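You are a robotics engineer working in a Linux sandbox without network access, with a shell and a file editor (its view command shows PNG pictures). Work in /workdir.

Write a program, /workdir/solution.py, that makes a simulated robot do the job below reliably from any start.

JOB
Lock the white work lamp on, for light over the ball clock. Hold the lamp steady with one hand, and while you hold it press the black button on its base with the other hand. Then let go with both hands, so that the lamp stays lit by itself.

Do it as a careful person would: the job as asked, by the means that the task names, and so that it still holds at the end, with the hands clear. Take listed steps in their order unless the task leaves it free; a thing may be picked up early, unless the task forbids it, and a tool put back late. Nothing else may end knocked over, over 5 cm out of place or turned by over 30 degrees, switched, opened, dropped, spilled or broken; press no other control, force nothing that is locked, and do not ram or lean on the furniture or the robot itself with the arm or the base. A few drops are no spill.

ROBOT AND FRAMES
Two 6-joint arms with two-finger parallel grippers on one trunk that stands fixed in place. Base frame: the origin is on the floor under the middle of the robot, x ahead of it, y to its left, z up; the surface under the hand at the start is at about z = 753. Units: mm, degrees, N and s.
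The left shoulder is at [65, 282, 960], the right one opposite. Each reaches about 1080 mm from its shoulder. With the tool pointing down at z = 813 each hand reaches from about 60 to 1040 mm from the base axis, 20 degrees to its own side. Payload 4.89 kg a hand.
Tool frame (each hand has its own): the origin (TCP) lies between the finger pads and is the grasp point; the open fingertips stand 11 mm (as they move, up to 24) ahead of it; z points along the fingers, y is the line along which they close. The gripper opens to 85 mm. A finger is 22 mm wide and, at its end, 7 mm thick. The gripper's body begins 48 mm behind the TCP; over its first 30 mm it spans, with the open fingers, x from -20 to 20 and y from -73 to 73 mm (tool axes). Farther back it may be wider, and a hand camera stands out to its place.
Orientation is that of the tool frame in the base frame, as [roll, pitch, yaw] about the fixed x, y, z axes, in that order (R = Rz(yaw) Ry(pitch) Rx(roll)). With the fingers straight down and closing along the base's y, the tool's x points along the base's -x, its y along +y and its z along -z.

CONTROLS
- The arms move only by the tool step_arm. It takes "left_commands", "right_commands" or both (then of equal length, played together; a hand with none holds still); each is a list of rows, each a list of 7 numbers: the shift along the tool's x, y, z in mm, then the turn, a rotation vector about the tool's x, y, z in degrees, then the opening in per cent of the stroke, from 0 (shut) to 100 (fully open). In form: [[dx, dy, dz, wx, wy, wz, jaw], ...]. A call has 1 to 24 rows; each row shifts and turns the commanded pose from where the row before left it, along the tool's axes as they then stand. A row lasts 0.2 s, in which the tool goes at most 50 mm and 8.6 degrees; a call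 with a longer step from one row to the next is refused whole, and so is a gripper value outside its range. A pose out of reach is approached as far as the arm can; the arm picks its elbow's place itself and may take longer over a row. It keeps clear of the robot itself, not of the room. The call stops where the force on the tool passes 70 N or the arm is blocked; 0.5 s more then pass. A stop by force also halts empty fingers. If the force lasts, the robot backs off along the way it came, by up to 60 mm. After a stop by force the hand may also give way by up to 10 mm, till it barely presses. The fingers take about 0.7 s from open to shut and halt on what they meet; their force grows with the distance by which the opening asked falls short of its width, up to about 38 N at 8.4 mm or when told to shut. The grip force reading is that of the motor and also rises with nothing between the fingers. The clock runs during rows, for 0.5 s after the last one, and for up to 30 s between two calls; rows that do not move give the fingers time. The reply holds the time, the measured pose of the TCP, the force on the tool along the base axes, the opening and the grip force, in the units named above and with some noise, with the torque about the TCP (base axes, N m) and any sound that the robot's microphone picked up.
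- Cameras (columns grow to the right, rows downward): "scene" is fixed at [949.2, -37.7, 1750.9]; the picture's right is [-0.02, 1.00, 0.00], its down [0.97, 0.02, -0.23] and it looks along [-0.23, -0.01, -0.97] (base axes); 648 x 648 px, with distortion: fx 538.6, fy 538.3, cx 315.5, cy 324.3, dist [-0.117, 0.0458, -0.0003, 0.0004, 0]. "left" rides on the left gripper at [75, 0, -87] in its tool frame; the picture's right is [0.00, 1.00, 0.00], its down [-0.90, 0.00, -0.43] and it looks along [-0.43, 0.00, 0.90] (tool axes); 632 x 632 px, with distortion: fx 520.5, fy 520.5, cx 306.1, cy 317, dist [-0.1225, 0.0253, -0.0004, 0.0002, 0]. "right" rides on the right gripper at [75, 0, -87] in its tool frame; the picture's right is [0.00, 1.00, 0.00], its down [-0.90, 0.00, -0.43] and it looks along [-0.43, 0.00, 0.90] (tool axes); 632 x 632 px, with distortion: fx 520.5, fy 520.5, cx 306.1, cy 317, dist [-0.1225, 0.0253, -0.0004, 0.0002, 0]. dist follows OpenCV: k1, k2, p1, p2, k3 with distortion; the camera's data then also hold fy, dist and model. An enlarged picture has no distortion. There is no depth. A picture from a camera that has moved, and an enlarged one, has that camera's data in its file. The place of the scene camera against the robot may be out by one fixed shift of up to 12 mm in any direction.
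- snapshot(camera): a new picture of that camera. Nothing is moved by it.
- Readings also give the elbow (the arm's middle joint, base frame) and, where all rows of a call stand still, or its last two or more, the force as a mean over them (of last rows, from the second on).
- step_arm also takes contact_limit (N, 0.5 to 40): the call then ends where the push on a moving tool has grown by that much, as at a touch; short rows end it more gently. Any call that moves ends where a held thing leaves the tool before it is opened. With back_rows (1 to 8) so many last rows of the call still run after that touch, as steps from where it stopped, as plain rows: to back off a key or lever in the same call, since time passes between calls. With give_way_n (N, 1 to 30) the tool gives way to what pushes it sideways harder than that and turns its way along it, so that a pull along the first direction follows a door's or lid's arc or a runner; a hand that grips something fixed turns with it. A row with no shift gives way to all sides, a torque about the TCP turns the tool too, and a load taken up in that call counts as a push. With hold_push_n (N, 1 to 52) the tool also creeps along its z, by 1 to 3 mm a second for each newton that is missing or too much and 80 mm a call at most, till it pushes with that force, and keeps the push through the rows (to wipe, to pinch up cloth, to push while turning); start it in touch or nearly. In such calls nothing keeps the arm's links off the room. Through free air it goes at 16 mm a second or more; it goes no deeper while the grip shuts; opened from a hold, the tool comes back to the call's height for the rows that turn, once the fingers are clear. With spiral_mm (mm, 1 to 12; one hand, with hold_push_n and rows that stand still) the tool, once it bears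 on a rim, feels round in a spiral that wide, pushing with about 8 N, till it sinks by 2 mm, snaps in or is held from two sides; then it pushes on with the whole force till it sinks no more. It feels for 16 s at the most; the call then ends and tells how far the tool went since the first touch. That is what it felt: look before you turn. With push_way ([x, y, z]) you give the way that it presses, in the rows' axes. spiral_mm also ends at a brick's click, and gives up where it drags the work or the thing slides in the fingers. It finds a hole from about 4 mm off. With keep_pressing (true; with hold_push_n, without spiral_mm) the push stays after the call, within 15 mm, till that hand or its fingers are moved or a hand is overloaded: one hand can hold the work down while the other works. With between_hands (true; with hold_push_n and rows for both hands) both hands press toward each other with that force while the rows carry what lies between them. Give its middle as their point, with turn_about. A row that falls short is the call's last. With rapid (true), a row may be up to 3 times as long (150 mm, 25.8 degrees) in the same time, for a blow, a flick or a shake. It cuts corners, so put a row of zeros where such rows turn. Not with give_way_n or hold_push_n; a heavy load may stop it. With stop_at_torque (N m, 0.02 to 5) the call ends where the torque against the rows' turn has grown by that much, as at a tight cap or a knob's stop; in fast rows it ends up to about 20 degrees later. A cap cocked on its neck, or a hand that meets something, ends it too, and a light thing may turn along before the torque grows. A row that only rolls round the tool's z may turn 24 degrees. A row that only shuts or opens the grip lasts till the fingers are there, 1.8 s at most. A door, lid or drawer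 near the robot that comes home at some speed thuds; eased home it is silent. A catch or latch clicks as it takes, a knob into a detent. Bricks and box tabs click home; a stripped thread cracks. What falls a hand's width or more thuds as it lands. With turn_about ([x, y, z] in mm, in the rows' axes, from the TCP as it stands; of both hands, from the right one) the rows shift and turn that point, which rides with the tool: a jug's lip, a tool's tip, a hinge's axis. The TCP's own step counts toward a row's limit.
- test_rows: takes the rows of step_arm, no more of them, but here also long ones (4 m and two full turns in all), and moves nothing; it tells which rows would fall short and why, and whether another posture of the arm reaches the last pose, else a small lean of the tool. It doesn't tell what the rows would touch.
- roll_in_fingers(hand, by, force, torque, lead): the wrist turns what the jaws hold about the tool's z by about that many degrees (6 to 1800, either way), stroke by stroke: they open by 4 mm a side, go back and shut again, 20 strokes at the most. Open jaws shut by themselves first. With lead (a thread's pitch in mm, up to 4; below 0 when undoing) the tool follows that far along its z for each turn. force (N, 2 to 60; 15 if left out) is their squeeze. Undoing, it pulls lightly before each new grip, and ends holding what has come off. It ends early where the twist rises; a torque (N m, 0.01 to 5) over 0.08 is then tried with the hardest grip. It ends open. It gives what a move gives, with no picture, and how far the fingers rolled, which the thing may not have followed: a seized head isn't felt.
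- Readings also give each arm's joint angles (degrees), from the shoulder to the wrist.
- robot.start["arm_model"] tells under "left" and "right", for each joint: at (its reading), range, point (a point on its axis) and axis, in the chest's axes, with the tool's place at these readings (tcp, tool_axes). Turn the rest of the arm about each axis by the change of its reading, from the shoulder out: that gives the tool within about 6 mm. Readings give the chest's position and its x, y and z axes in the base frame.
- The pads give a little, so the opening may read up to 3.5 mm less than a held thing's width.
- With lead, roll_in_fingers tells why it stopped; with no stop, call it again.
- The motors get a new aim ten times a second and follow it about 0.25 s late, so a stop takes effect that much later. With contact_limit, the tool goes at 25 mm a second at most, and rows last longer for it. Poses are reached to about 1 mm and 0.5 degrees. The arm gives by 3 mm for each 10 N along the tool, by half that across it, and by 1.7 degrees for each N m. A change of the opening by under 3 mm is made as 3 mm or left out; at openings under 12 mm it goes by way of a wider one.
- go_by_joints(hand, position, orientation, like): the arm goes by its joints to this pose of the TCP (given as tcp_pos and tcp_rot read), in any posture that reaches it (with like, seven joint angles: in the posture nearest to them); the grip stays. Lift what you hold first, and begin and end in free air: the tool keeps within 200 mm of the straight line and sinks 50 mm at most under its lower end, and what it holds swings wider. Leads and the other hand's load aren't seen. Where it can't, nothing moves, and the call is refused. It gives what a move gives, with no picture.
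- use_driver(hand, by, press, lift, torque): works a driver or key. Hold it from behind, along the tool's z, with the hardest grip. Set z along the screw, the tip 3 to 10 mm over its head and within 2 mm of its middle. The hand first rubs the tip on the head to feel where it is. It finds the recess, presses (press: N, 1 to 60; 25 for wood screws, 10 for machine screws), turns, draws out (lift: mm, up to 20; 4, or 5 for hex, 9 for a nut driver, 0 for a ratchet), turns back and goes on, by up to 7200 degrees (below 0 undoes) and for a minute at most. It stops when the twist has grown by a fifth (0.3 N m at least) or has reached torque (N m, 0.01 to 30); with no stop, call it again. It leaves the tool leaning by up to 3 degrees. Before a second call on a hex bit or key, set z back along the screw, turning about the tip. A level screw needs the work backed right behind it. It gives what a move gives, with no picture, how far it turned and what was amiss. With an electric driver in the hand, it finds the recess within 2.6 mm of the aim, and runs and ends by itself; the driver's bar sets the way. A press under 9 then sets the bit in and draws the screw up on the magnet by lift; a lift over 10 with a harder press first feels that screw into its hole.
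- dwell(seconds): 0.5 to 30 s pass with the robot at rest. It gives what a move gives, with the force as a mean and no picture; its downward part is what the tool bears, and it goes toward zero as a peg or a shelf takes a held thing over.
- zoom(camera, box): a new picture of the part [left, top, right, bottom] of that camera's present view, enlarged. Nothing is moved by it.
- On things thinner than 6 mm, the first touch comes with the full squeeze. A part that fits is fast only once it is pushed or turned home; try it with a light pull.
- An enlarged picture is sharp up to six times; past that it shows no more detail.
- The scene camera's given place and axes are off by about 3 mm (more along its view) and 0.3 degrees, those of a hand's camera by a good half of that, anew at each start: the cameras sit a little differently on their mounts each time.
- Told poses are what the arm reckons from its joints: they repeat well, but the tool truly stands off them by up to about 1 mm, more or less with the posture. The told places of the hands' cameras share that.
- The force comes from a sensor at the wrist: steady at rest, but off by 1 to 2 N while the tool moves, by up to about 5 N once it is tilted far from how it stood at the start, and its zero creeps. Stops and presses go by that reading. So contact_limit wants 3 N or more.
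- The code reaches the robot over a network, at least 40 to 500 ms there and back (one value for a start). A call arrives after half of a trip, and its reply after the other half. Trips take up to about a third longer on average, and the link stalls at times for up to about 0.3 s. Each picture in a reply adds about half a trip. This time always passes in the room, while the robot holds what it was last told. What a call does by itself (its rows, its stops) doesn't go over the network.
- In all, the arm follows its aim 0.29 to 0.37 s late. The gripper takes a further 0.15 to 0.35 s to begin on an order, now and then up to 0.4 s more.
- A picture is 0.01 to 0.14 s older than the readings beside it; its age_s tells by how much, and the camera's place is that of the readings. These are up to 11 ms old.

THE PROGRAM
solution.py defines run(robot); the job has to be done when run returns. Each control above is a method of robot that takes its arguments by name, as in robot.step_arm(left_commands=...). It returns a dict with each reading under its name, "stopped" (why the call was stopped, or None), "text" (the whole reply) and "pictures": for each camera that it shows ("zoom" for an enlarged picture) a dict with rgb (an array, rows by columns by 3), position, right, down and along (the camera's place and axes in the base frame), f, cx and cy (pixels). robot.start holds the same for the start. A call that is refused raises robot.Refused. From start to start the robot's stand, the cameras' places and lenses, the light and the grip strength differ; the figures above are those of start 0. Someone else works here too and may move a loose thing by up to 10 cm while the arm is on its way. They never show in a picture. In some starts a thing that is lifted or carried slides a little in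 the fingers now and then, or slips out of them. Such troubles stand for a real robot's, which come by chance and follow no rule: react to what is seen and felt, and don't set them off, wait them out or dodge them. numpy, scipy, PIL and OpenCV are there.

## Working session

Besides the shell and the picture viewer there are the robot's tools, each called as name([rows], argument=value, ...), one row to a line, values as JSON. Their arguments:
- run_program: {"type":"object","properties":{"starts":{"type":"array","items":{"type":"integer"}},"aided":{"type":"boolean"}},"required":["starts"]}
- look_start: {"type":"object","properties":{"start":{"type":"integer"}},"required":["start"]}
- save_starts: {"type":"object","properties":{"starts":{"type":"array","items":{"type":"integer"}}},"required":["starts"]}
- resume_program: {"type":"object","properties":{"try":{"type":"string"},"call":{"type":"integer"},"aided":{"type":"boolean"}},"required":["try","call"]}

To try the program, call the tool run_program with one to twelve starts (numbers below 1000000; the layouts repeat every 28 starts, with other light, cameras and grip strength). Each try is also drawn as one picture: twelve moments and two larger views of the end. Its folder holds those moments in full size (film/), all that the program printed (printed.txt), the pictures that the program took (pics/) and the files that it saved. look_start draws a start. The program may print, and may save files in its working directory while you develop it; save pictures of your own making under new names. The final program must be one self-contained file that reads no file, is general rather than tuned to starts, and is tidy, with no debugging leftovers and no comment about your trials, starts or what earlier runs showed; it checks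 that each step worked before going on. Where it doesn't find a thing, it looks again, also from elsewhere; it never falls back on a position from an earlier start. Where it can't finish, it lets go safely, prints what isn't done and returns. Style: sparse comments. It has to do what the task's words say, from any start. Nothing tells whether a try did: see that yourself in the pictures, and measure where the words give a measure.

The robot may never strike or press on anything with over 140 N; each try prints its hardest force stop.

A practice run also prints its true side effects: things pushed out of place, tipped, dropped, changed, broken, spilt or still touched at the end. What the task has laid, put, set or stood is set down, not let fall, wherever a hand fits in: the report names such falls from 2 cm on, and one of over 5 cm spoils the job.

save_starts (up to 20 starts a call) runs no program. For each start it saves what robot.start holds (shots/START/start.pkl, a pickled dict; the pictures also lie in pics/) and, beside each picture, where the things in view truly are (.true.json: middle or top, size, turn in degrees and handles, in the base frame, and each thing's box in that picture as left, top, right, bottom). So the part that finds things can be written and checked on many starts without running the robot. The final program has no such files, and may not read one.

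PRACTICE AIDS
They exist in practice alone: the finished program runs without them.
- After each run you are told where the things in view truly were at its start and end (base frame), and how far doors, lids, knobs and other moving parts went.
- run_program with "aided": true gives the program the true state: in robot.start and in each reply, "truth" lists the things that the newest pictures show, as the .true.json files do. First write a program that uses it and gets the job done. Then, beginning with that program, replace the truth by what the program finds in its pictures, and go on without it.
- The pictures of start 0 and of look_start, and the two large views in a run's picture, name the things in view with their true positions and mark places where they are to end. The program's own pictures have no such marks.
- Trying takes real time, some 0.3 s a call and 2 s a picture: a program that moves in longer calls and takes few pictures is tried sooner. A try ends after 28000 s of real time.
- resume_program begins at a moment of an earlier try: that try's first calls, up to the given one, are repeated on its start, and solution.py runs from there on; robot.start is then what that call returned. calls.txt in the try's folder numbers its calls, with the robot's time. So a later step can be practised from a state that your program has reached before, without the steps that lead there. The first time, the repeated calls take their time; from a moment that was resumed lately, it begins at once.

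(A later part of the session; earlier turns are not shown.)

run_program(starts=[0,19,20])

```text
start 0: the program ran to its end; ended at 75 s after 41 calls; force stops 0; side effects: none; picture: runs/009_start0/film.png
truly, at the start (base frame, mm): work lamp middle [820.0, 9.0, 955.0], turned -90.0 degrees; work lamp button middle [873.0, -27.0, 790.0], slid to -0.0 (shut 0.0, open 2.0); soldering iron middle [640.0, -265.0, 787.0], turned 0.0 degrees; soldering station switch middle [650.0, -411.0, 818.0], turned to -9.0 degrees (shut -9.0, open 9.0); teal jumper wire middle [714.0, 197.0, 755.0]; white jumper wire middle [705.0, 187.0, 756.0]; ping pong ball middle [720.0, 400.0, 751.0], turned -80.0 degrees; blue jumper wire middle [702.0, 191.0, 753.0]; yellow jumper wire middle [701.0, 194.0, 749.0]; ping pong ball middle [765.0, 258.0, 755.0], turned -104.0 degrees; white jumper wire middle [796.0, 234.0, 776.0]; purple jumper wire middle [797.0, 231.0, 775.0]; soldering station middle [715.0, -375.0, 797.0], turned -90.0 degrees; orange jumper wire middle [799.0, 234.0, 773.0]; ping pong ball middle [753.0, 208.0, 755.0], turned -104.0 degrees; blue dish middle [615.0, 400.0, 731.0], turned -90.0 degrees
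truly, at the end (base frame, mm): work lamp middle [820.0, 9.0, 955.0], turned -90.0 degrees; work lamp button middle [873.0, -27.0, 790.0], slid to -0.0 (shut 0.0, open 2.0); soldering iron middle [640.0, -265.0, 787.0], turned 0.0 degrees; soldering station switch middle [650.0, -411.0, 818.0], turned to -9.0 degrees (shut -9.0, open 9.0); teal jumper wire middle [714.0, 197.0, 755.0]; ping pong ball middle [720.0, 400.0, 751.0], turned -80.0 degrees; white jumper wire middle [705.0, 187.0, 756.0]; blue jumper wire middle [702.0, 191.0, 753.0]; yellow jumper wire middle [701.0, 194.0, 749.0]; ping pong ball middle [765.0, 258.0, 755.0], turned -104.0 degrees; white jumper wire middle [796.0, 234.0, 776.0]; purple jumper wire middle [797.0, 231.0, 775.0]; soldering station middle [715.0, -375.0, 797.0], turned -90.0 degrees; orange jumper wire middle [799.0, 234.0, 773.0]; ping pong ball middle [753.0, 208.0, 755.0], turned -104.0 degrees; blue dish middle [615.0, 400.0, 731.0], turned -90.0 degrees
truly, parts that move: work lamp button slides from 0 (shut) to 2 (open) mm: -0 at the start, -0 to 1.3 on the way, -0 at the end; soldering station switch turns from -9 (shut) to 9 (open) degrees: -9 at the start, -9 to -9 on the way, -9 at the end; temperature dial turns from -70 (shut) to 70 (open) degrees: -70 at the start, -70 to -70 on the way, -70 at the end; hour button slides from 0 (shut) to 1 (open) mm: -0 at the start, -0 to -0 on the way, -0 at the end; minute button slides from 0 (shut) to 1 (open) mm: -0 at the start, -0 to -0 on the way, -0 at the end
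look [891.4   5.1 786.6] 1.0 83.125
look [890.9   4.9 787. ] 1.0 80.59765625
look [891.5   5.3 786.5] 1.0 82.296875
look [892.2   7.6 784.5] -0.5 98.5771484375
plain careful move onto the button
{'stopped': "stopped in row 3 (right hand): the force on the tool changed by as much as was asked; the commanded pose now lies on the row's line, as far along as the tool got", 'text': "clock: 43.6\nleft_tcp_pos: [891.3, 11.2, 953.0]\nleft_tcp_rot: [179.3, 67.7, 118.6]\nleft_force: [2.8, -0.5, 2.6]\nleft_moment: [0.03, 0.3, 0.05]\nleft_gripper_width: 12.4\nleft_grasp_force: 37.1\nleft_joint angles: [6.2, 57.9, 0.0, 66.6, 179.3, 41.2, -28.3]\nleft_elbow: [416.9, 374.0, 1186.0]\nright_tcp_pos: [862.6, -29.2, 816.1]\nright_tcp_rot: [-179.9, 46.5, -172.6]\nright_force: [-1.0, -1.3, 2.8]\nright_moment: [0.08, -0.1, 0.12]\nright_gripper_width: 0.0\nright_grasp_force: 27.6\nright_joint angles: [19.8, 58.6, 0.0, 75.0, 179.4, 99.0, 8.6]\nright_elbow: [399.1, -291.1, 1180.8]\nright joints allow a turn about the tool's z of: [160.0, -180.0]\nchest position: [-0.1, 0.1, 960.2]\nchest axes: [[1.0, 0.0, 0.0], [0.0, 1.0, 0.0], [0.0, 0.0, 1.0]]\nheard: click\nstopped in row 3 (right hand): the force on the tool changed by as much as was asked; the commanded pose now lies on the row's line, as far along as the tool got", 'heard': 'click'} ['stopped', 'text', 'clock', 'left_tcp_pos', 'left_tcp_rot', 'left_force', 'left_moment', 'left_gripper_width', 'left_grasp_force', 'left_joint angles', 'left_elbow', 'right_tcp_pos', 'right_tcp_rot', 'right_force', 'right_moment', 'right_gripper_width', 'right_grasp_force', 'right_joint angles', 'right_elbow', "right joints allow a turn about the tool's z of", 'chest position', 'chest axes', 'heard', 'stopped in row 3 (right hand)', 'pictures']
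look [892.    7.5 784.7] -1.0 222.38623046875
look [890.5   3.7 788. ] 0.0 247.64453125
The lamp stays lit by itself.
Both hands are clear.

start 19: the program ran to its end; ended at 91 s after 42 calls; force stops 0; side effects: none; picture: runs/009_start19/film.png
truly, at the start (base frame, mm): work lamp middle [870.0, 9.0, 955.0], turned -90.0 degrees; work lamp button middle [923.0, -27.0, 790.0], slid to -0.0 (shut 0.0, open 2.0); soldering station switch middle [700.0, -411.0, 818.0], turned to -9.0 degrees (shut -9.0, open 9.0); soldering station middle [765.0, -375.0, 797.0], turned -90.0 degrees; temperature dial middle [698.0, -395.0, 779.0], turned to -70.0 degrees (shut -70.0, open 70.0); charger's sprung contact middle [715.0, -452.0, 784.0], slid to -0.0 (shut 0.0, open 3.0); soldering iron middle [690.0, -265.0, 787.0], turned 0.0 degrees; soldering iron cord middle [589.0, -386.0, 760.0]; cell charger middle [740.0, -475.0, 770.0], turned -90.0 degrees; iron rest middle [700.0, -265.0, 775.0], turned -90.0 degrees; soldering station plug middle [918.0, -364.0, 841.0], turned -90.0 degrees; white jumper wire middle [755.0, 187.0, 756.0]; blue jumper wire middle [752.0, 191.0, 753.0]; yellow jumper wire middle [751.0, 194.0, 749.0]; teal jumper wire middle [764.0, 197.0, 755.0]; charger plug middle [918.0, -468.0, 841.0], turned -90.0 degrees
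truly, at the end (base frame, mm): work lamp middle [870.0, 9.0, 955.0], turned -90.0 degrees; work lamp button middle [923.0, -27.0, 790.0], slid to -0.0 (shut 0.0, open 2.0); soldering station switch middle [700.0, -411.0, 818.0], turned to -9.0 degrees (shut -9.0, open 9.0); soldering station middle [765.0, -375.0, 797.0], turned -90.0 degrees; temperature dial middle [698.0, -395.0, 779.0], turned to -70.0 degrees (shut -70.0, open 70.0); charger's sprung contact middle [715.0, -452.0, 784.0], slid to -0.0 (shut 0.0, open 3.0); soldering iron middle [690.0, -265.0, 787.0], turned 0.0 degrees; soldering iron cord middle [589.0, -386.0, 760.0]; cell charger middle [740.0, -475.0, 770.0], turned -90.0 degrees; iron rest middle [700.0, -265.0, 775.0], turned -90.0 degrees; white jumper wire middle [755.0, 187.0, 756.0]; soldering station plug middle [918.0, -364.0, 841.0], turned -90.0 degrees; blue jumper wire middle [752.0, 191.0, 753.0]; yellow jumper wire middle [751.0, 194.0, 749.0]; teal jumper wire middle [764.0, 197.0, 755.0]; charger plug middle [918.0, -468.0, 841.0], turned -90.0 degrees
truly, parts that move: work lamp button slides from 0 (shut) to 2 (open) mm: -0 at the start, -0 to 2 on the way, -0 at the end; soldering station switch turns from -9 (shut) to 9 (open) degrees: -9 at the start, -9 to -9 on the way, -9 at the end; temperature dial turns from -70 (shut) to 70 (open) degrees: -70 at the start, -70 to -70 on the way, -70 at the end; charger's sprung contact slides from 0 (shut) to 3 (open) mm: -0 at the start, -0 to -0 on the way, -0 at the end; hour button slides from 0 (shut) to 1 (open) mm: -0 at the start, -0 to -0 on the way, -0 at the end; minute button slides from 0 (shut) to 1 (open) mm: -0 at the start, -0 to -0 on the way, -0 at the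 end; clock socket switch turns from -9 (shut) to 9 (open) degrees: 9 at the start, 9 to 9 on the way, 9 at the end
, 376.1, 1147.0]\nright_tcp_pos: [895.0, -27.0, 807.1]\nright_tcp_rot: [179.8, 46.4, -173.4]\nright_force: [-0.2, -0.6, 5.5]\nright_moment: [0.03, 0.09, 0.09]\nright_gripper_width: 0.0\nright_grasp_force: 17.9\nright_joint angles: [19.2, 62.6, 0.0, 67.6, 175.9, 98.9, 8.8]\nright_elbow: [413.9, -289.1, 1155.9]\nright joints allow a turn about the tool's z of: [160.0, -180.0]\na touch in row 21; it went on from row 23\nchest position: [-0.0, -0.1, 960.0]\nchest axes: [[1.0, 0.0, 0.0001], [0.0, 1.0, 0.0], [-0.0001, 0.0, 1.0]]"} ['stopped', 'text', 'clock', 'left_tcp_pos', 'left_tcp_rot', 'left_force', 'left_moment', 'left_gripper_width', 'left_grasp_force', 'left_joint angles', 'left_elbow', 'right_tcp_pos', 'right_tcp_rot', 'right_force', 'right_moment', 'right_gripper_width', 'right_grasp_force', 'right_joint angles', 'right_elbow', "right joints allow a turn about the tool's z of", 'a touch in row 21; it went on from row 23', 'chest position', 'chest axes', 'pictures']
look [944.8  10.  782.7] -0.5 73.77783203125
{'stopped': None, 'text': "clock: 61.9\nleft_tcp_pos: [939.5, 14.2, 956.9]\nleft_tcp_rot: [179.7, 68.1, 118.7]\nleft_force: [1.5, -0.5, -1.1]\nleft_moment: [-0.28, -0.05, -0.08]\nleft_gripper_width: 12.7\nleft_grasp_force: 22.0\nleft_joint angles: [5.5, 64.0, 0.0, 53.5, 172.2, 40.2, -28.5]\nleft_elbow: [438.9, 376.0, 1145.8]\nright_tcp_pos: [914.2, -27.6, 815.2]\nright_tcp_rot: [-179.7, 46.2, -172.7]\nright_force: [-1.1, -2.6, 7.1]\nright_moment: [-0.03, 0.15, 0.03]\nright_gripper_width: 0.0\nright_grasp_force: 11.6\nright_joint angles: [18.7, 63.8, 0.0, 63.3, 172.7, 98.5, 7.9]\nright_elbow: [419.1, -291.1, 1147.0]\nright joints allow a turn about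 the tool's z of: [160.0, -180.0]\na touch in row 14; it went on from row 23\nchest position: [-0.0, -0.1, 960.0]\nchest axes: [[1.0, 0.0, 0.0002], [0.0, 1.0, 0.0001], [-0.0002, -0.0001, 1.0]]\nheard: click", 'heard': 'click'} ['stopped', 'text', 'clock', 'left_tcp_pos', 'left_tcp_rot', 'left_force', 'left_moment', 'left_gripper_width', 'left_grasp_force', 'left_joint angles', 'left_elbow', 'right_tcp_pos', 'right_tcp_rot', 'right_force', 'right_moment', 'right_gripper_width', 'right_grasp_force', 'right_joint angles', 'right_elbow', "right joints allow a turn about the tool's z of", 'a touch in row 14; it went on from row 23', 'chest position', 'chest axes', 'heard', 'pictures']
look [944.8  10.  783. ] -1.0 204.0
look [939.8   9.2 784.8] 0.5 199.15625
The lamp stays lit by itself.
Both hands are clear.

start 20: the program ran to its end; ended at 94 s after 43 calls; force stops 0; side effects: none; picture: runs/009_start20/film.png
truly, at the start (base frame, mm): work lamp middle [920.0, 9.0, 955.0], turned -90.0 degrees; work lamp button middle [973.0, -27.0, 790.0], slid to -0.0 (shut 0.0, open 2.0); green carrier board middle [645.0, -155.0, 757.0], turned -86.0 degrees; soldering iron middle [740.0, -265.0, 787.0], turned 0.0 degrees; soldering iron cord middle [639.0, -386.0, 760.0]; bare copper lead middle [705.0, -130.0, 754.0], turned -70.0 degrees; iron rest middle [750.0, -265.0, 775.0], turned -90.0 degrees; soldering station switch middle [750.0, -411.0, 818.0], turned to -9.0 degrees (shut -9.0, open 9.0); brass wool pot middle [765.0, -185.0, 763.0], turned -90.0 degrees; temperature dial middle [748.0, -395.0, 779.0], turned to -70.0 degrees (shut -70.0, open 70.0); sleeve offcut middle [722.0, -40.0, 757.0], turned -98.0 degrees; offcut tin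 middle [735.0, -45.0, 761.0], turned -84.0 degrees; sleeve offcut middle [735.0, -45.0, 757.0], turned -84.0 degrees; white jumper wire middle [805.0, 187.0, 756.0]; sleeve offcut middle [748.0, -50.0, 757.0], turned -70.0 degrees; blue jumper wire middle [802.0, 191.0, 753.0]
truly, at the end (base frame, mm): work lamp middle [920.0, 9.0, 955.0], turned -90.0 degrees; work lamp button middle [973.0, -27.0, 790.0], slid to -0.0 (shut 0.0, open 2.0); green carrier board middle [645.0, -155.0, 757.0], turned -86.0 degrees; soldering iron middle [740.0, -265.0, 787.0], turned 0.0 degrees; soldering iron cord middle [639.0, -386.0, 760.0]; bare copper lead middle [705.0, -130.0, 754.0], turned -70.0 degrees; iron rest middle [750.0, -265.0, 775.0], turned -90.0 degrees; soldering station switch middle [750.0, -411.0, 818.0], turned to -9.0 degrees (shut -9.0, open 9.0); brass wool pot middle [765.0, -185.0, 763.0], turned -90.0 degrees; temperature dial middle [748.0, -395.0, 779.0], turned to -70.0 degrees (shut -70.0, open 70.0); sleeve offcut middle [722.0, -40.0, 757.0], turned -98.0 degrees; offcut tin middle [735.0, -45.0, 761.0], turned -84.0 degrees; sleeve offcut middle [735.0, -45.0, 757.0], turned -84.0 degrees; white jumper wire middle [805.0, 187.0, 756.0]; blue jumper wire middle [802.0, 191.0, 753.0]; sleeve offcut middle [748.0, -50.0, 757.0], turned -70.0 degrees
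truly, parts that move: work lamp button slides from 0 (shut) to 2 (open) mm: -0 at the start, -0 to 2 on the way, -0 at the end; soldering station switch turns from -9 (shut) to 9 (open) degrees: -9 at the start, -9 to -9 on the way, -9 at the end; temperature dial turns from -70 (shut) to 70 (open) degrees: -70 at the start, -70 to -70 on the way, -70 at the end; hour button slides from 0 (shut) to 1 (open) mm: -0 at the start, -0 to -0 on the way, -0 at the end; minute button slides from 0 (shut) to 1 (open) mm: -0 at the start, -0 to -0 on the way, -0 at the end
3, 814.4]\nright_tcp_rot: [-179.9, 46.2, -173.1]\nright_force: [-2.1, -1.7, 4.3]\nright_moment: [-0.07, 0.03, -0.08]\nright_gripper_width: 0.0\nright_grasp_force: 26.5\nright_joint angles: [17.7, 69.0, 0.0, 52.0, 166.6, 97.9, 7.6]\nright_elbow: [436.0, -291.9, 1112.0]\nright joints allow a turn about the tool's z of: [160.0, -180.0]\na touch in row 18; it went on from row 23\nchest position: [-0.3, 0.1, 960.0]\nchest axes: [[1.0, 0.0, 0.0001], [0.0, 1.0, 0.0], [-0.0001, 0.0, 1.0]]\nheard: click", 'heard': 'click'} ['stopped', 'text', 'clock', 'left_tcp_pos', 'left_tcp_rot', 'left_force', 'left_moment', 'left_gripper_width', 'left_grasp_force', 'left_joint angles', 'left_elbow', 'right_tcp_pos', 'right_tcp_rot', 'right_force', 'right_moment', 'right_gripper_width', 'right_grasp_force', 'right_joint angles', 'right_elbow', "right joints allow a turn about the tool's z of", 'a touch in row 18; it went on from row 23', 'chest position', 'chest axes', 'heard', 'pictures']
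look [987.7   9.8 787.8] -0.5 97.501953125
{'stopped': None, 'text': "clock: 65.1\nleft_tcp_pos: [990.0, 14.9, 957.6]\nleft_tcp_rot: [179.5, 68.1, 118.6]\nleft_force: [3.5, -0.5, -0.5]\nleft_moment: [-0.45, -0.07, -0.06]\nleft_gripper_width: 12.8\nleft_grasp_force: 35.5\nleft_joint angles: [5.2, 72.6, 0.0, 35.4, 162.5, 40.0, -28.8]\nleft_elbow: [463.1, 376.0, 1087.0]\nright_tcp_pos: [956.5, -27.7, 813.3]\nright_tcp_rot: [-179.5, 46.0, -172.7]\nright_force: [-4.1, -1.4, 4.4]\nright_moment: [-0.01, 0.06, -0.02]\nright_gripper_width: 0.0\nright_grasp_force: 25.9\nright_joint angles: [17.8, 69.0, 0.0, 52.1, 166.5, 98.0, 7.3]\nright_elbow: [436.1, -291.9, 1112.2]\nright joints allow a turn about the tool's z of: [160.0, -180.0]\na touch in row 19; it went on from row 23\nchest position: [-0.4, 0.1, 960.0]\nchest axes: [[1.0, 0.0, 0.0002], [0.0, 1.0, 0.0], [-0.0002, 0.0, 1.0]]\nheard: click", 'heard': 'click'} ['stopped', 'text', 'clock', 'left_tcp_pos', 'left_tcp_rot', 'left_force', 'left_moment', 'left_gripper_width', 'left_grasp_force', 'left_joint angles', 'left_elbow', 'right_tcp_pos', 'right_tcp_rot', 'right_force', 'right_moment', 'right_gripper_width', 'right_grasp_force', 'right_joint angles', 'right_elbow', "right joints allow a turn about the tool's z of", 'a touch in row 19; it went on from row 23', 'chest position', 'chest axes', 'heard', 'pictures']
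look [987.9   9.9 787.8] -1.0 254.234375
look [985.9   4.6 792.2] 0.5 254.64501953125
The lamp stays lit by itself.
Both hands are clear.
```

```bash
cd /workdir && cp clean.py solution.py; for s in 0 19 20; do echo == $s; cat runs/009_start$s/printed.txt; done
```

```text
== 0
look [891.4   5.1 786.6] 1.0 83.125
look [890.9   4.9 787. ] 1.0 80.59765625
look [891.5   5.3 786.5] 1.0 82.296875
look [892.2   7.6 784.5] -0.5 98.5771484375
plain careful move onto the button
{'stopped': "stopped in row 3 (right hand): the force on the tool changed by as much as was asked; the commanded pose now lies on the row's line, as far along as the tool got", 'text': "clock: 43.6\nleft_tcp_pos: [891.3, 11.2, 953.0]\nleft_tcp_rot: [179.3, 67.7, 118.6]\nleft_force: [2.8, -0.5, 2.6]\nleft_moment: [0.03, 0.3, 0.05]\nleft_gripper_width: 12.4\nleft_grasp_force: 37.1\nleft_joint angles: [6.2, 57.9, 0.0, 66.6, 179.3, 41.2, -28.3]\nleft_elbow: [416.9, 374.0, 1186.0]\nright_tcp_pos: [862.6, -29.2, 816.1]\nright_tcp_rot: [-179.9, 46.5, -172.6]\nright_force: [-1.0, -1.3, 2.8]\nright_moment: [0.08, -0.1, 0.12]\nright_gripper_width: 0.0\nright_grasp_force: 27.6\nright_joint angles: [19.8, 58.6, 0.0, 75.0, 179.4, 99.0, 8.6]\nright_elbow: [399.1, -291.1, 1180.8]\nright joints allow a turn about the tool's z of: [160.0, -180.0]\nchest position: [-0.1, 0.1, 960.2]\nchest axes: [[1.0, 0.0, 0.0], [0.0, 1.0, 0.0], [0.0, 0.0, 1.0]]\nheard: click\nstopped in row 3 (right hand): the force on the tool changed by as much as was asked; the commanded pose now lies on the row's line, as far along as the tool got", 'heard': 'click'} ['stopped', 'text', 'clock', 'left_tcp_pos', 'left_tcp_rot', 'left_force', 'left_moment', 'left_gripper_width', 'left_grasp_force', 'left_joint angles', 'left_elbow', 'right_tcp_pos', 'right_tcp_rot',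 'right_force', 'right_moment', 'right_gripper_width', 'right_grasp_force', 'right_joint angles', 'right_elbow', "right joints allow a turn about the tool's z of", 'chest position', 'chest axes', 'heard', 'stopped in row 3 (right hand)', 'pictures']
look [892.    7.5 784.7] -1.0 222.38623046875
look [890.5   3.7 788. ] 0.0 247.64453125
The lamp stays lit by itself.
Both hands are clear.
== 19
look [940.4  10.  783.7] 1.5 66.859375
look [940.3  10.  783.7] 1.5 74.0
look [940.7  10.5 783.4] 1.5 67.4375
look [945.5  10.3 782.6] -0.5 71.3525390625
missed press
{'stopped': None, 'text': "clock: 49.8\nleft_tcp_pos: [939.5, 14.2, 956.9]\nleft_tcp_rot: [179.7, 68.1, 118.7]\nleft_force: [0.9, -0.3, -1.1]\nleft_moment: [-0.3, -0.07, -0.08]\nleft_gripper_width: 12.7\nleft_grasp_force: 22.6\nleft_joint angles: [5.5, 64.0, 0.0, 53.6, 172.2, 40.2, -28.5]\nleft_elbow: [439.0, 376.1, 1147.0]\nright_tcp_pos: [895.0, -27.0, 807.1]\nright_tcp_rot: [179.8, 46.4, -173.4]\nright_force: [-0.2, -0.6, 5.5]\nright_moment: [0.03, 0.09, 0.09]\nright_gripper_width: 0.0\nright_grasp_force: 17.9\nright_joint angles: [19.2, 62.6, 0.0, 67.6, 175.9, 98.9, 8.8]\nright_elbow: [413.9, -289.1, 1155.9]\nright joints allow a turn about the tool's z of: [160.0, -180.0]\na touch in row 21; it went on from row 23\nchest position: [-0.0, -0.1, 960.0]\nchest axes: [[1.0, 0.0, 0.0001], [0.0, 1.0, 0.0], [-0.0001, 0.0, 1.0]]"} ['stopped', 'text', 'clock', 'left_tcp_pos', 'left_tcp_rot', 'left_force', 'left_moment', 'left_gripper_width', 'left_grasp_force', 'left_joint angles', 'left_elbow', 'right_tcp_pos', 'right_tcp_rot', 'right_force', 'right_moment', 'right_gripper_width', 'right_grasp_force', 'right_joint angles', 'right_elbow', "right joints allow a turn about the tool's z of", 'a touch in row 21; it went on from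 row 23', 'chest position', 'chest axes', 'pictures']
look [944.8  10.  782.7] -0.5 73.77783203125
{'stopped': None, 'text': "clock: 61.9\nleft_tcp_pos: [939.5, 14.2, 956.9]\nleft_tcp_rot: [179.7, 68.1, 118.7]\nleft_force: [1.5, -0.5, -1.1]\nleft_moment: [-0.28, -0.05, -0.08]\nleft_gripper_width: 12.7\nleft_grasp_force: 22.0\nleft_joint angles: [5.5, 64.0, 0.0, 53.5, 172.2, 40.2, -28.5]\nleft_elbow: [438.9, 376.0, 1145.8]\nright_tcp_pos: [914.2, -27.6, 815.2]\nright_tcp_rot: [-179.7, 46.2, -172.7]\nright_force: [-1.1, -2.6, 7.1]\nright_moment: [-0.03, 0.15, 0.03]\nright_gripper_width: 0.0\nright_grasp_force: 11.6\nright_joint angles: [18.7, 63.8, 0.0, 63.3, 172.7, 98.5, 7.9]\nright_elbow: [419.1, -291.1, 1147.0]\nright joints allow a turn about the tool's z of: [160.0, -180.0]\na touch in row 14; it went on from row 23\nchest position: [-0.0, -0.1, 960.0]\nchest axes: [[1.0, 0.0, 0.0002], [0.0, 1.0, 0.0001], [-0.0002, -0.0001, 1.0]]\nheard: click", 'heard': 'click'} ['stopped', 'text', 'clock', 'left_tcp_pos', 'left_tcp_rot', 'left_force', 'left_moment', 'left_gripper_width', 'left_grasp_force', 'left_joint angles', 'left_elbow', 'right_tcp_pos', 'right_tcp_rot', 'right_force', 'right_moment', 'right_gripper_width', 'right_grasp_force', 'right_joint angles', 'right_elbow', "right joints allow a turn about the tool's z of", 'a touch in row 14; it went on from row 23', 'chest position', 'chest axes', 'heard', 'pictures']
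look [944.8  10.  783. ] -1.0 204.0
look [939.8   9.2 784.8] 0.5 199.15625
The lamp stays lit by itself.
Both hands are clear.
== 20
look [987.5   5.8 790.8] 0.5 88.591796875
look [987.5   5.7 790.8] 0.5 91.37548828125
look [987.6   5.8 790.7] 0.5 92.490234375
look [987.6   9.8 787.6] -0.5 107.953125
double press
{'stopped': None, 'text': "clock: 45.8\nleft_tcp_pos: [990.0, 14.9, 957.6]\nleft_tcp_rot: [179.5, 68.1, 118.6]\nleft_force: [2.9, -0.8, -0.7]\nleft_moment: [-0.5, -0.11, -0.06]\nleft_gripper_width: 12.8\nleft_grasp_force: 35.9\nleft_joint angles: [5.2, 72.6, 0.0, 35.4, 162.5, 40.0, -28.8]\nleft_elbow: [463.0, 376.1, 1087.1]\nright_tcp_pos: [956.6, -27.1, 813.7]\nright_tcp_rot: [-180.0, 46.1, -173.1]\nright_force: [-4.0, -1.1, 3.8]\nright_moment: [-0.07, 0.11, -0.06]\nright_gripper_width: 0.0\nright_grasp_force: 25.4\nright_joint angles: [17.7, 69.0, 0.0, 52.0, 166.6, 97.8, 7.6]\nright_elbow: [436.2, -292.0, 1112.0]\nright joints allow a turn about the tool's z of: [160.0, -180.0]\na touch in row 17; it went on from row 23\nchest position: [-0.4, 0.1, 960.0]\nchest axes: [[1.0, 0.0, 0.0002], [0.0, 1.0, 0.0], [-0.0002, 0.0, 1.0]]\nheard: click", 'heard': 'click'} ['stopped', 'text', 'clock', 'left_tcp_pos', 'left_tcp_rot', 'left_force', 'left_moment', 'left_gripper_width', 'left_grasp_force', 'left_joint angles', 'left_elbow', 'right_tcp_pos', 'right_tcp_rot', 'right_force', 'right_moment', 'right_gripper_width', 'right_grasp_force', 'right_joint angles', 'right_elbow', "right joints allow a turn about the tool's z of", 'a touch in row 17; it went on from row 23', 'chest position', 'chest axes', 'heard', 'pictures']
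{'stopped': None, 'text': "clock: 52.8\nleft_tcp_pos: [990.0, 14.9, 957.6]\nleft_tcp_rot: [179.5, 68.1, 118.6]\nleft_force: [2.9, -0.5, -0.5]\nleft_moment: [-0.48, -0.09, -0.05]\nleft_gripper_width: 12.8\nleft_grasp_force: 35.8\nleft_joint angles: [5.2, 72.6, 0.0, 35.4, 162.5, 40.0, -28.8]\nleft_elbow: [463.1, 376.1, 1087.0]\nright_tcp_pos: [957.2, -27.3, 814.4]\nright_tcp_rot: [-179.9, 46.2, -173.1]\nright_force: [-2.1, -1.7, 4.3]\nright_moment: [-0.07, 0.03, -0.08]\nright_gripper_width: 0.0\nright_grasp_force: 26.5\nright_joint angles: [17.7, 69.0, 0.0, 52.0, 166.6, 97.9, 7.6]\nright_elbow: [436.0, -291.9, 1112.0]\nright joints allow a turn about the tool's z of: [160.0, -180.0]\na touch in row 18; it went on from row 23\nchest position: [-0.3, 0.1, 960.0]\nchest axes: [[1.0, 0.0, 0.0001], [0.0, 1.0, 0.0], [-0.0001, 0.0, 1.0]]\nheard: click", 'heard': 'click'} ['stopped', 'text', 'clock', 'left_tcp_pos', 'left_tcp_rot', 'left_force', 'left_moment', 'left_gripper_width', 'left_grasp_force', 'left_joint angles', 'left_elbow', 'right_tcp_pos', 'right_tcp_rot', 'right_force', 'right_moment', 'right_gripper_width', 'right_grasp_force', 'right_joint angles', 'right_elbow', "right joints allow a turn about the tool's z of", 'a touch in row 18; it went on from row 23', 'chest position', 'chest axes', 'heard', 'pictures']
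look [987.7   9.8 787.8] -0.5 97.501953125
{'stopped': None, 'text': "clock: 65.1\nleft_tcp_pos: [990.0, 14.9, 957.6]\nleft_tcp_rot: [179.5, 68.1, 118.6]\nleft_force: [3.5, -0.5, -0.5]\nleft_moment: [-0.45, -0.07, -0.06]\nleft_gripper_width: 12.8\nleft_grasp_force: 35.5\nleft_joint angles: [5.2, 72.6, 0.0, 35.4, 162.5, 40.0, -28.8]\nleft_elbow: [463.1, 376.0, 1087.0]\nright_tcp_pos: [956.5, -27.7, 813.3]\nright_tcp_rot: [-179.5, 46.0, -172.7]\nright_force: [-4.1, -1.4, 4.4]\nright_moment: [-0.01, 0.06, -0.02]\nright_gripper_width: 0.0\nright_grasp_force: 25.9\nright_joint angles: [17.8, 69.0, 0.0, 52.1, 166.5, 98.0, 7.3]\nright_elbow: [436.1, -291.9, 1112.2]\nright joints allow a turn about the tool's z of: [160.0, -180.0]\na touch in row 19; it went on from row 23\nchest position: [-0.4, 0.1, 960.0]\nchest axes: [[1.0, 0.0, 0.0002], [0.0, 1.0, 0.0], [-0.0002, 0.0, 1.0]]\nheard: click", 'heard': 'click'} ['stopped', 'text', 'clock', 'left_tcp_pos', 'left_tcp_rot', 'left_force', 'left_moment', 'left_gripper_width', 'left_grasp_force', 'left_joint angles', 'left_elbow', 'right_tcp_pos', 'right_tcp_rot', 'right_force', 'right_moment', 'right_gripper_width', 'right_grasp_force', 'right_joint angles', 'right_elbow', "right joints allow a turn about the tool's z of", 'a touch in row 19; it went on from row 23', 'chest position', 'chest axes', 'heard', 'pictures']
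look [987.9   9.9 787.8] -1.0 254.234375
look [985.9   4.6 792.2] 0.5 254.64501953125
The lamp stays lit by itself.
Both hands are clear.
```

```bash
cd /workdir && cmp clean.py solution.py && echo same && python -m pyflakes solution.py 2>&1 | head; grep -n "print" solution.py
```

```text
same
python3.13: No module named pyflakes
490:            print(f"Attempt {number + 1}: {trouble}.")
495:    print("The lamp stays lit by itself." if lit else "Not done: the lamp is not known to be locked on.")
496:    print("Both hands are clear." if clear else "Not done: a hand has let go but could not get clear.")
```

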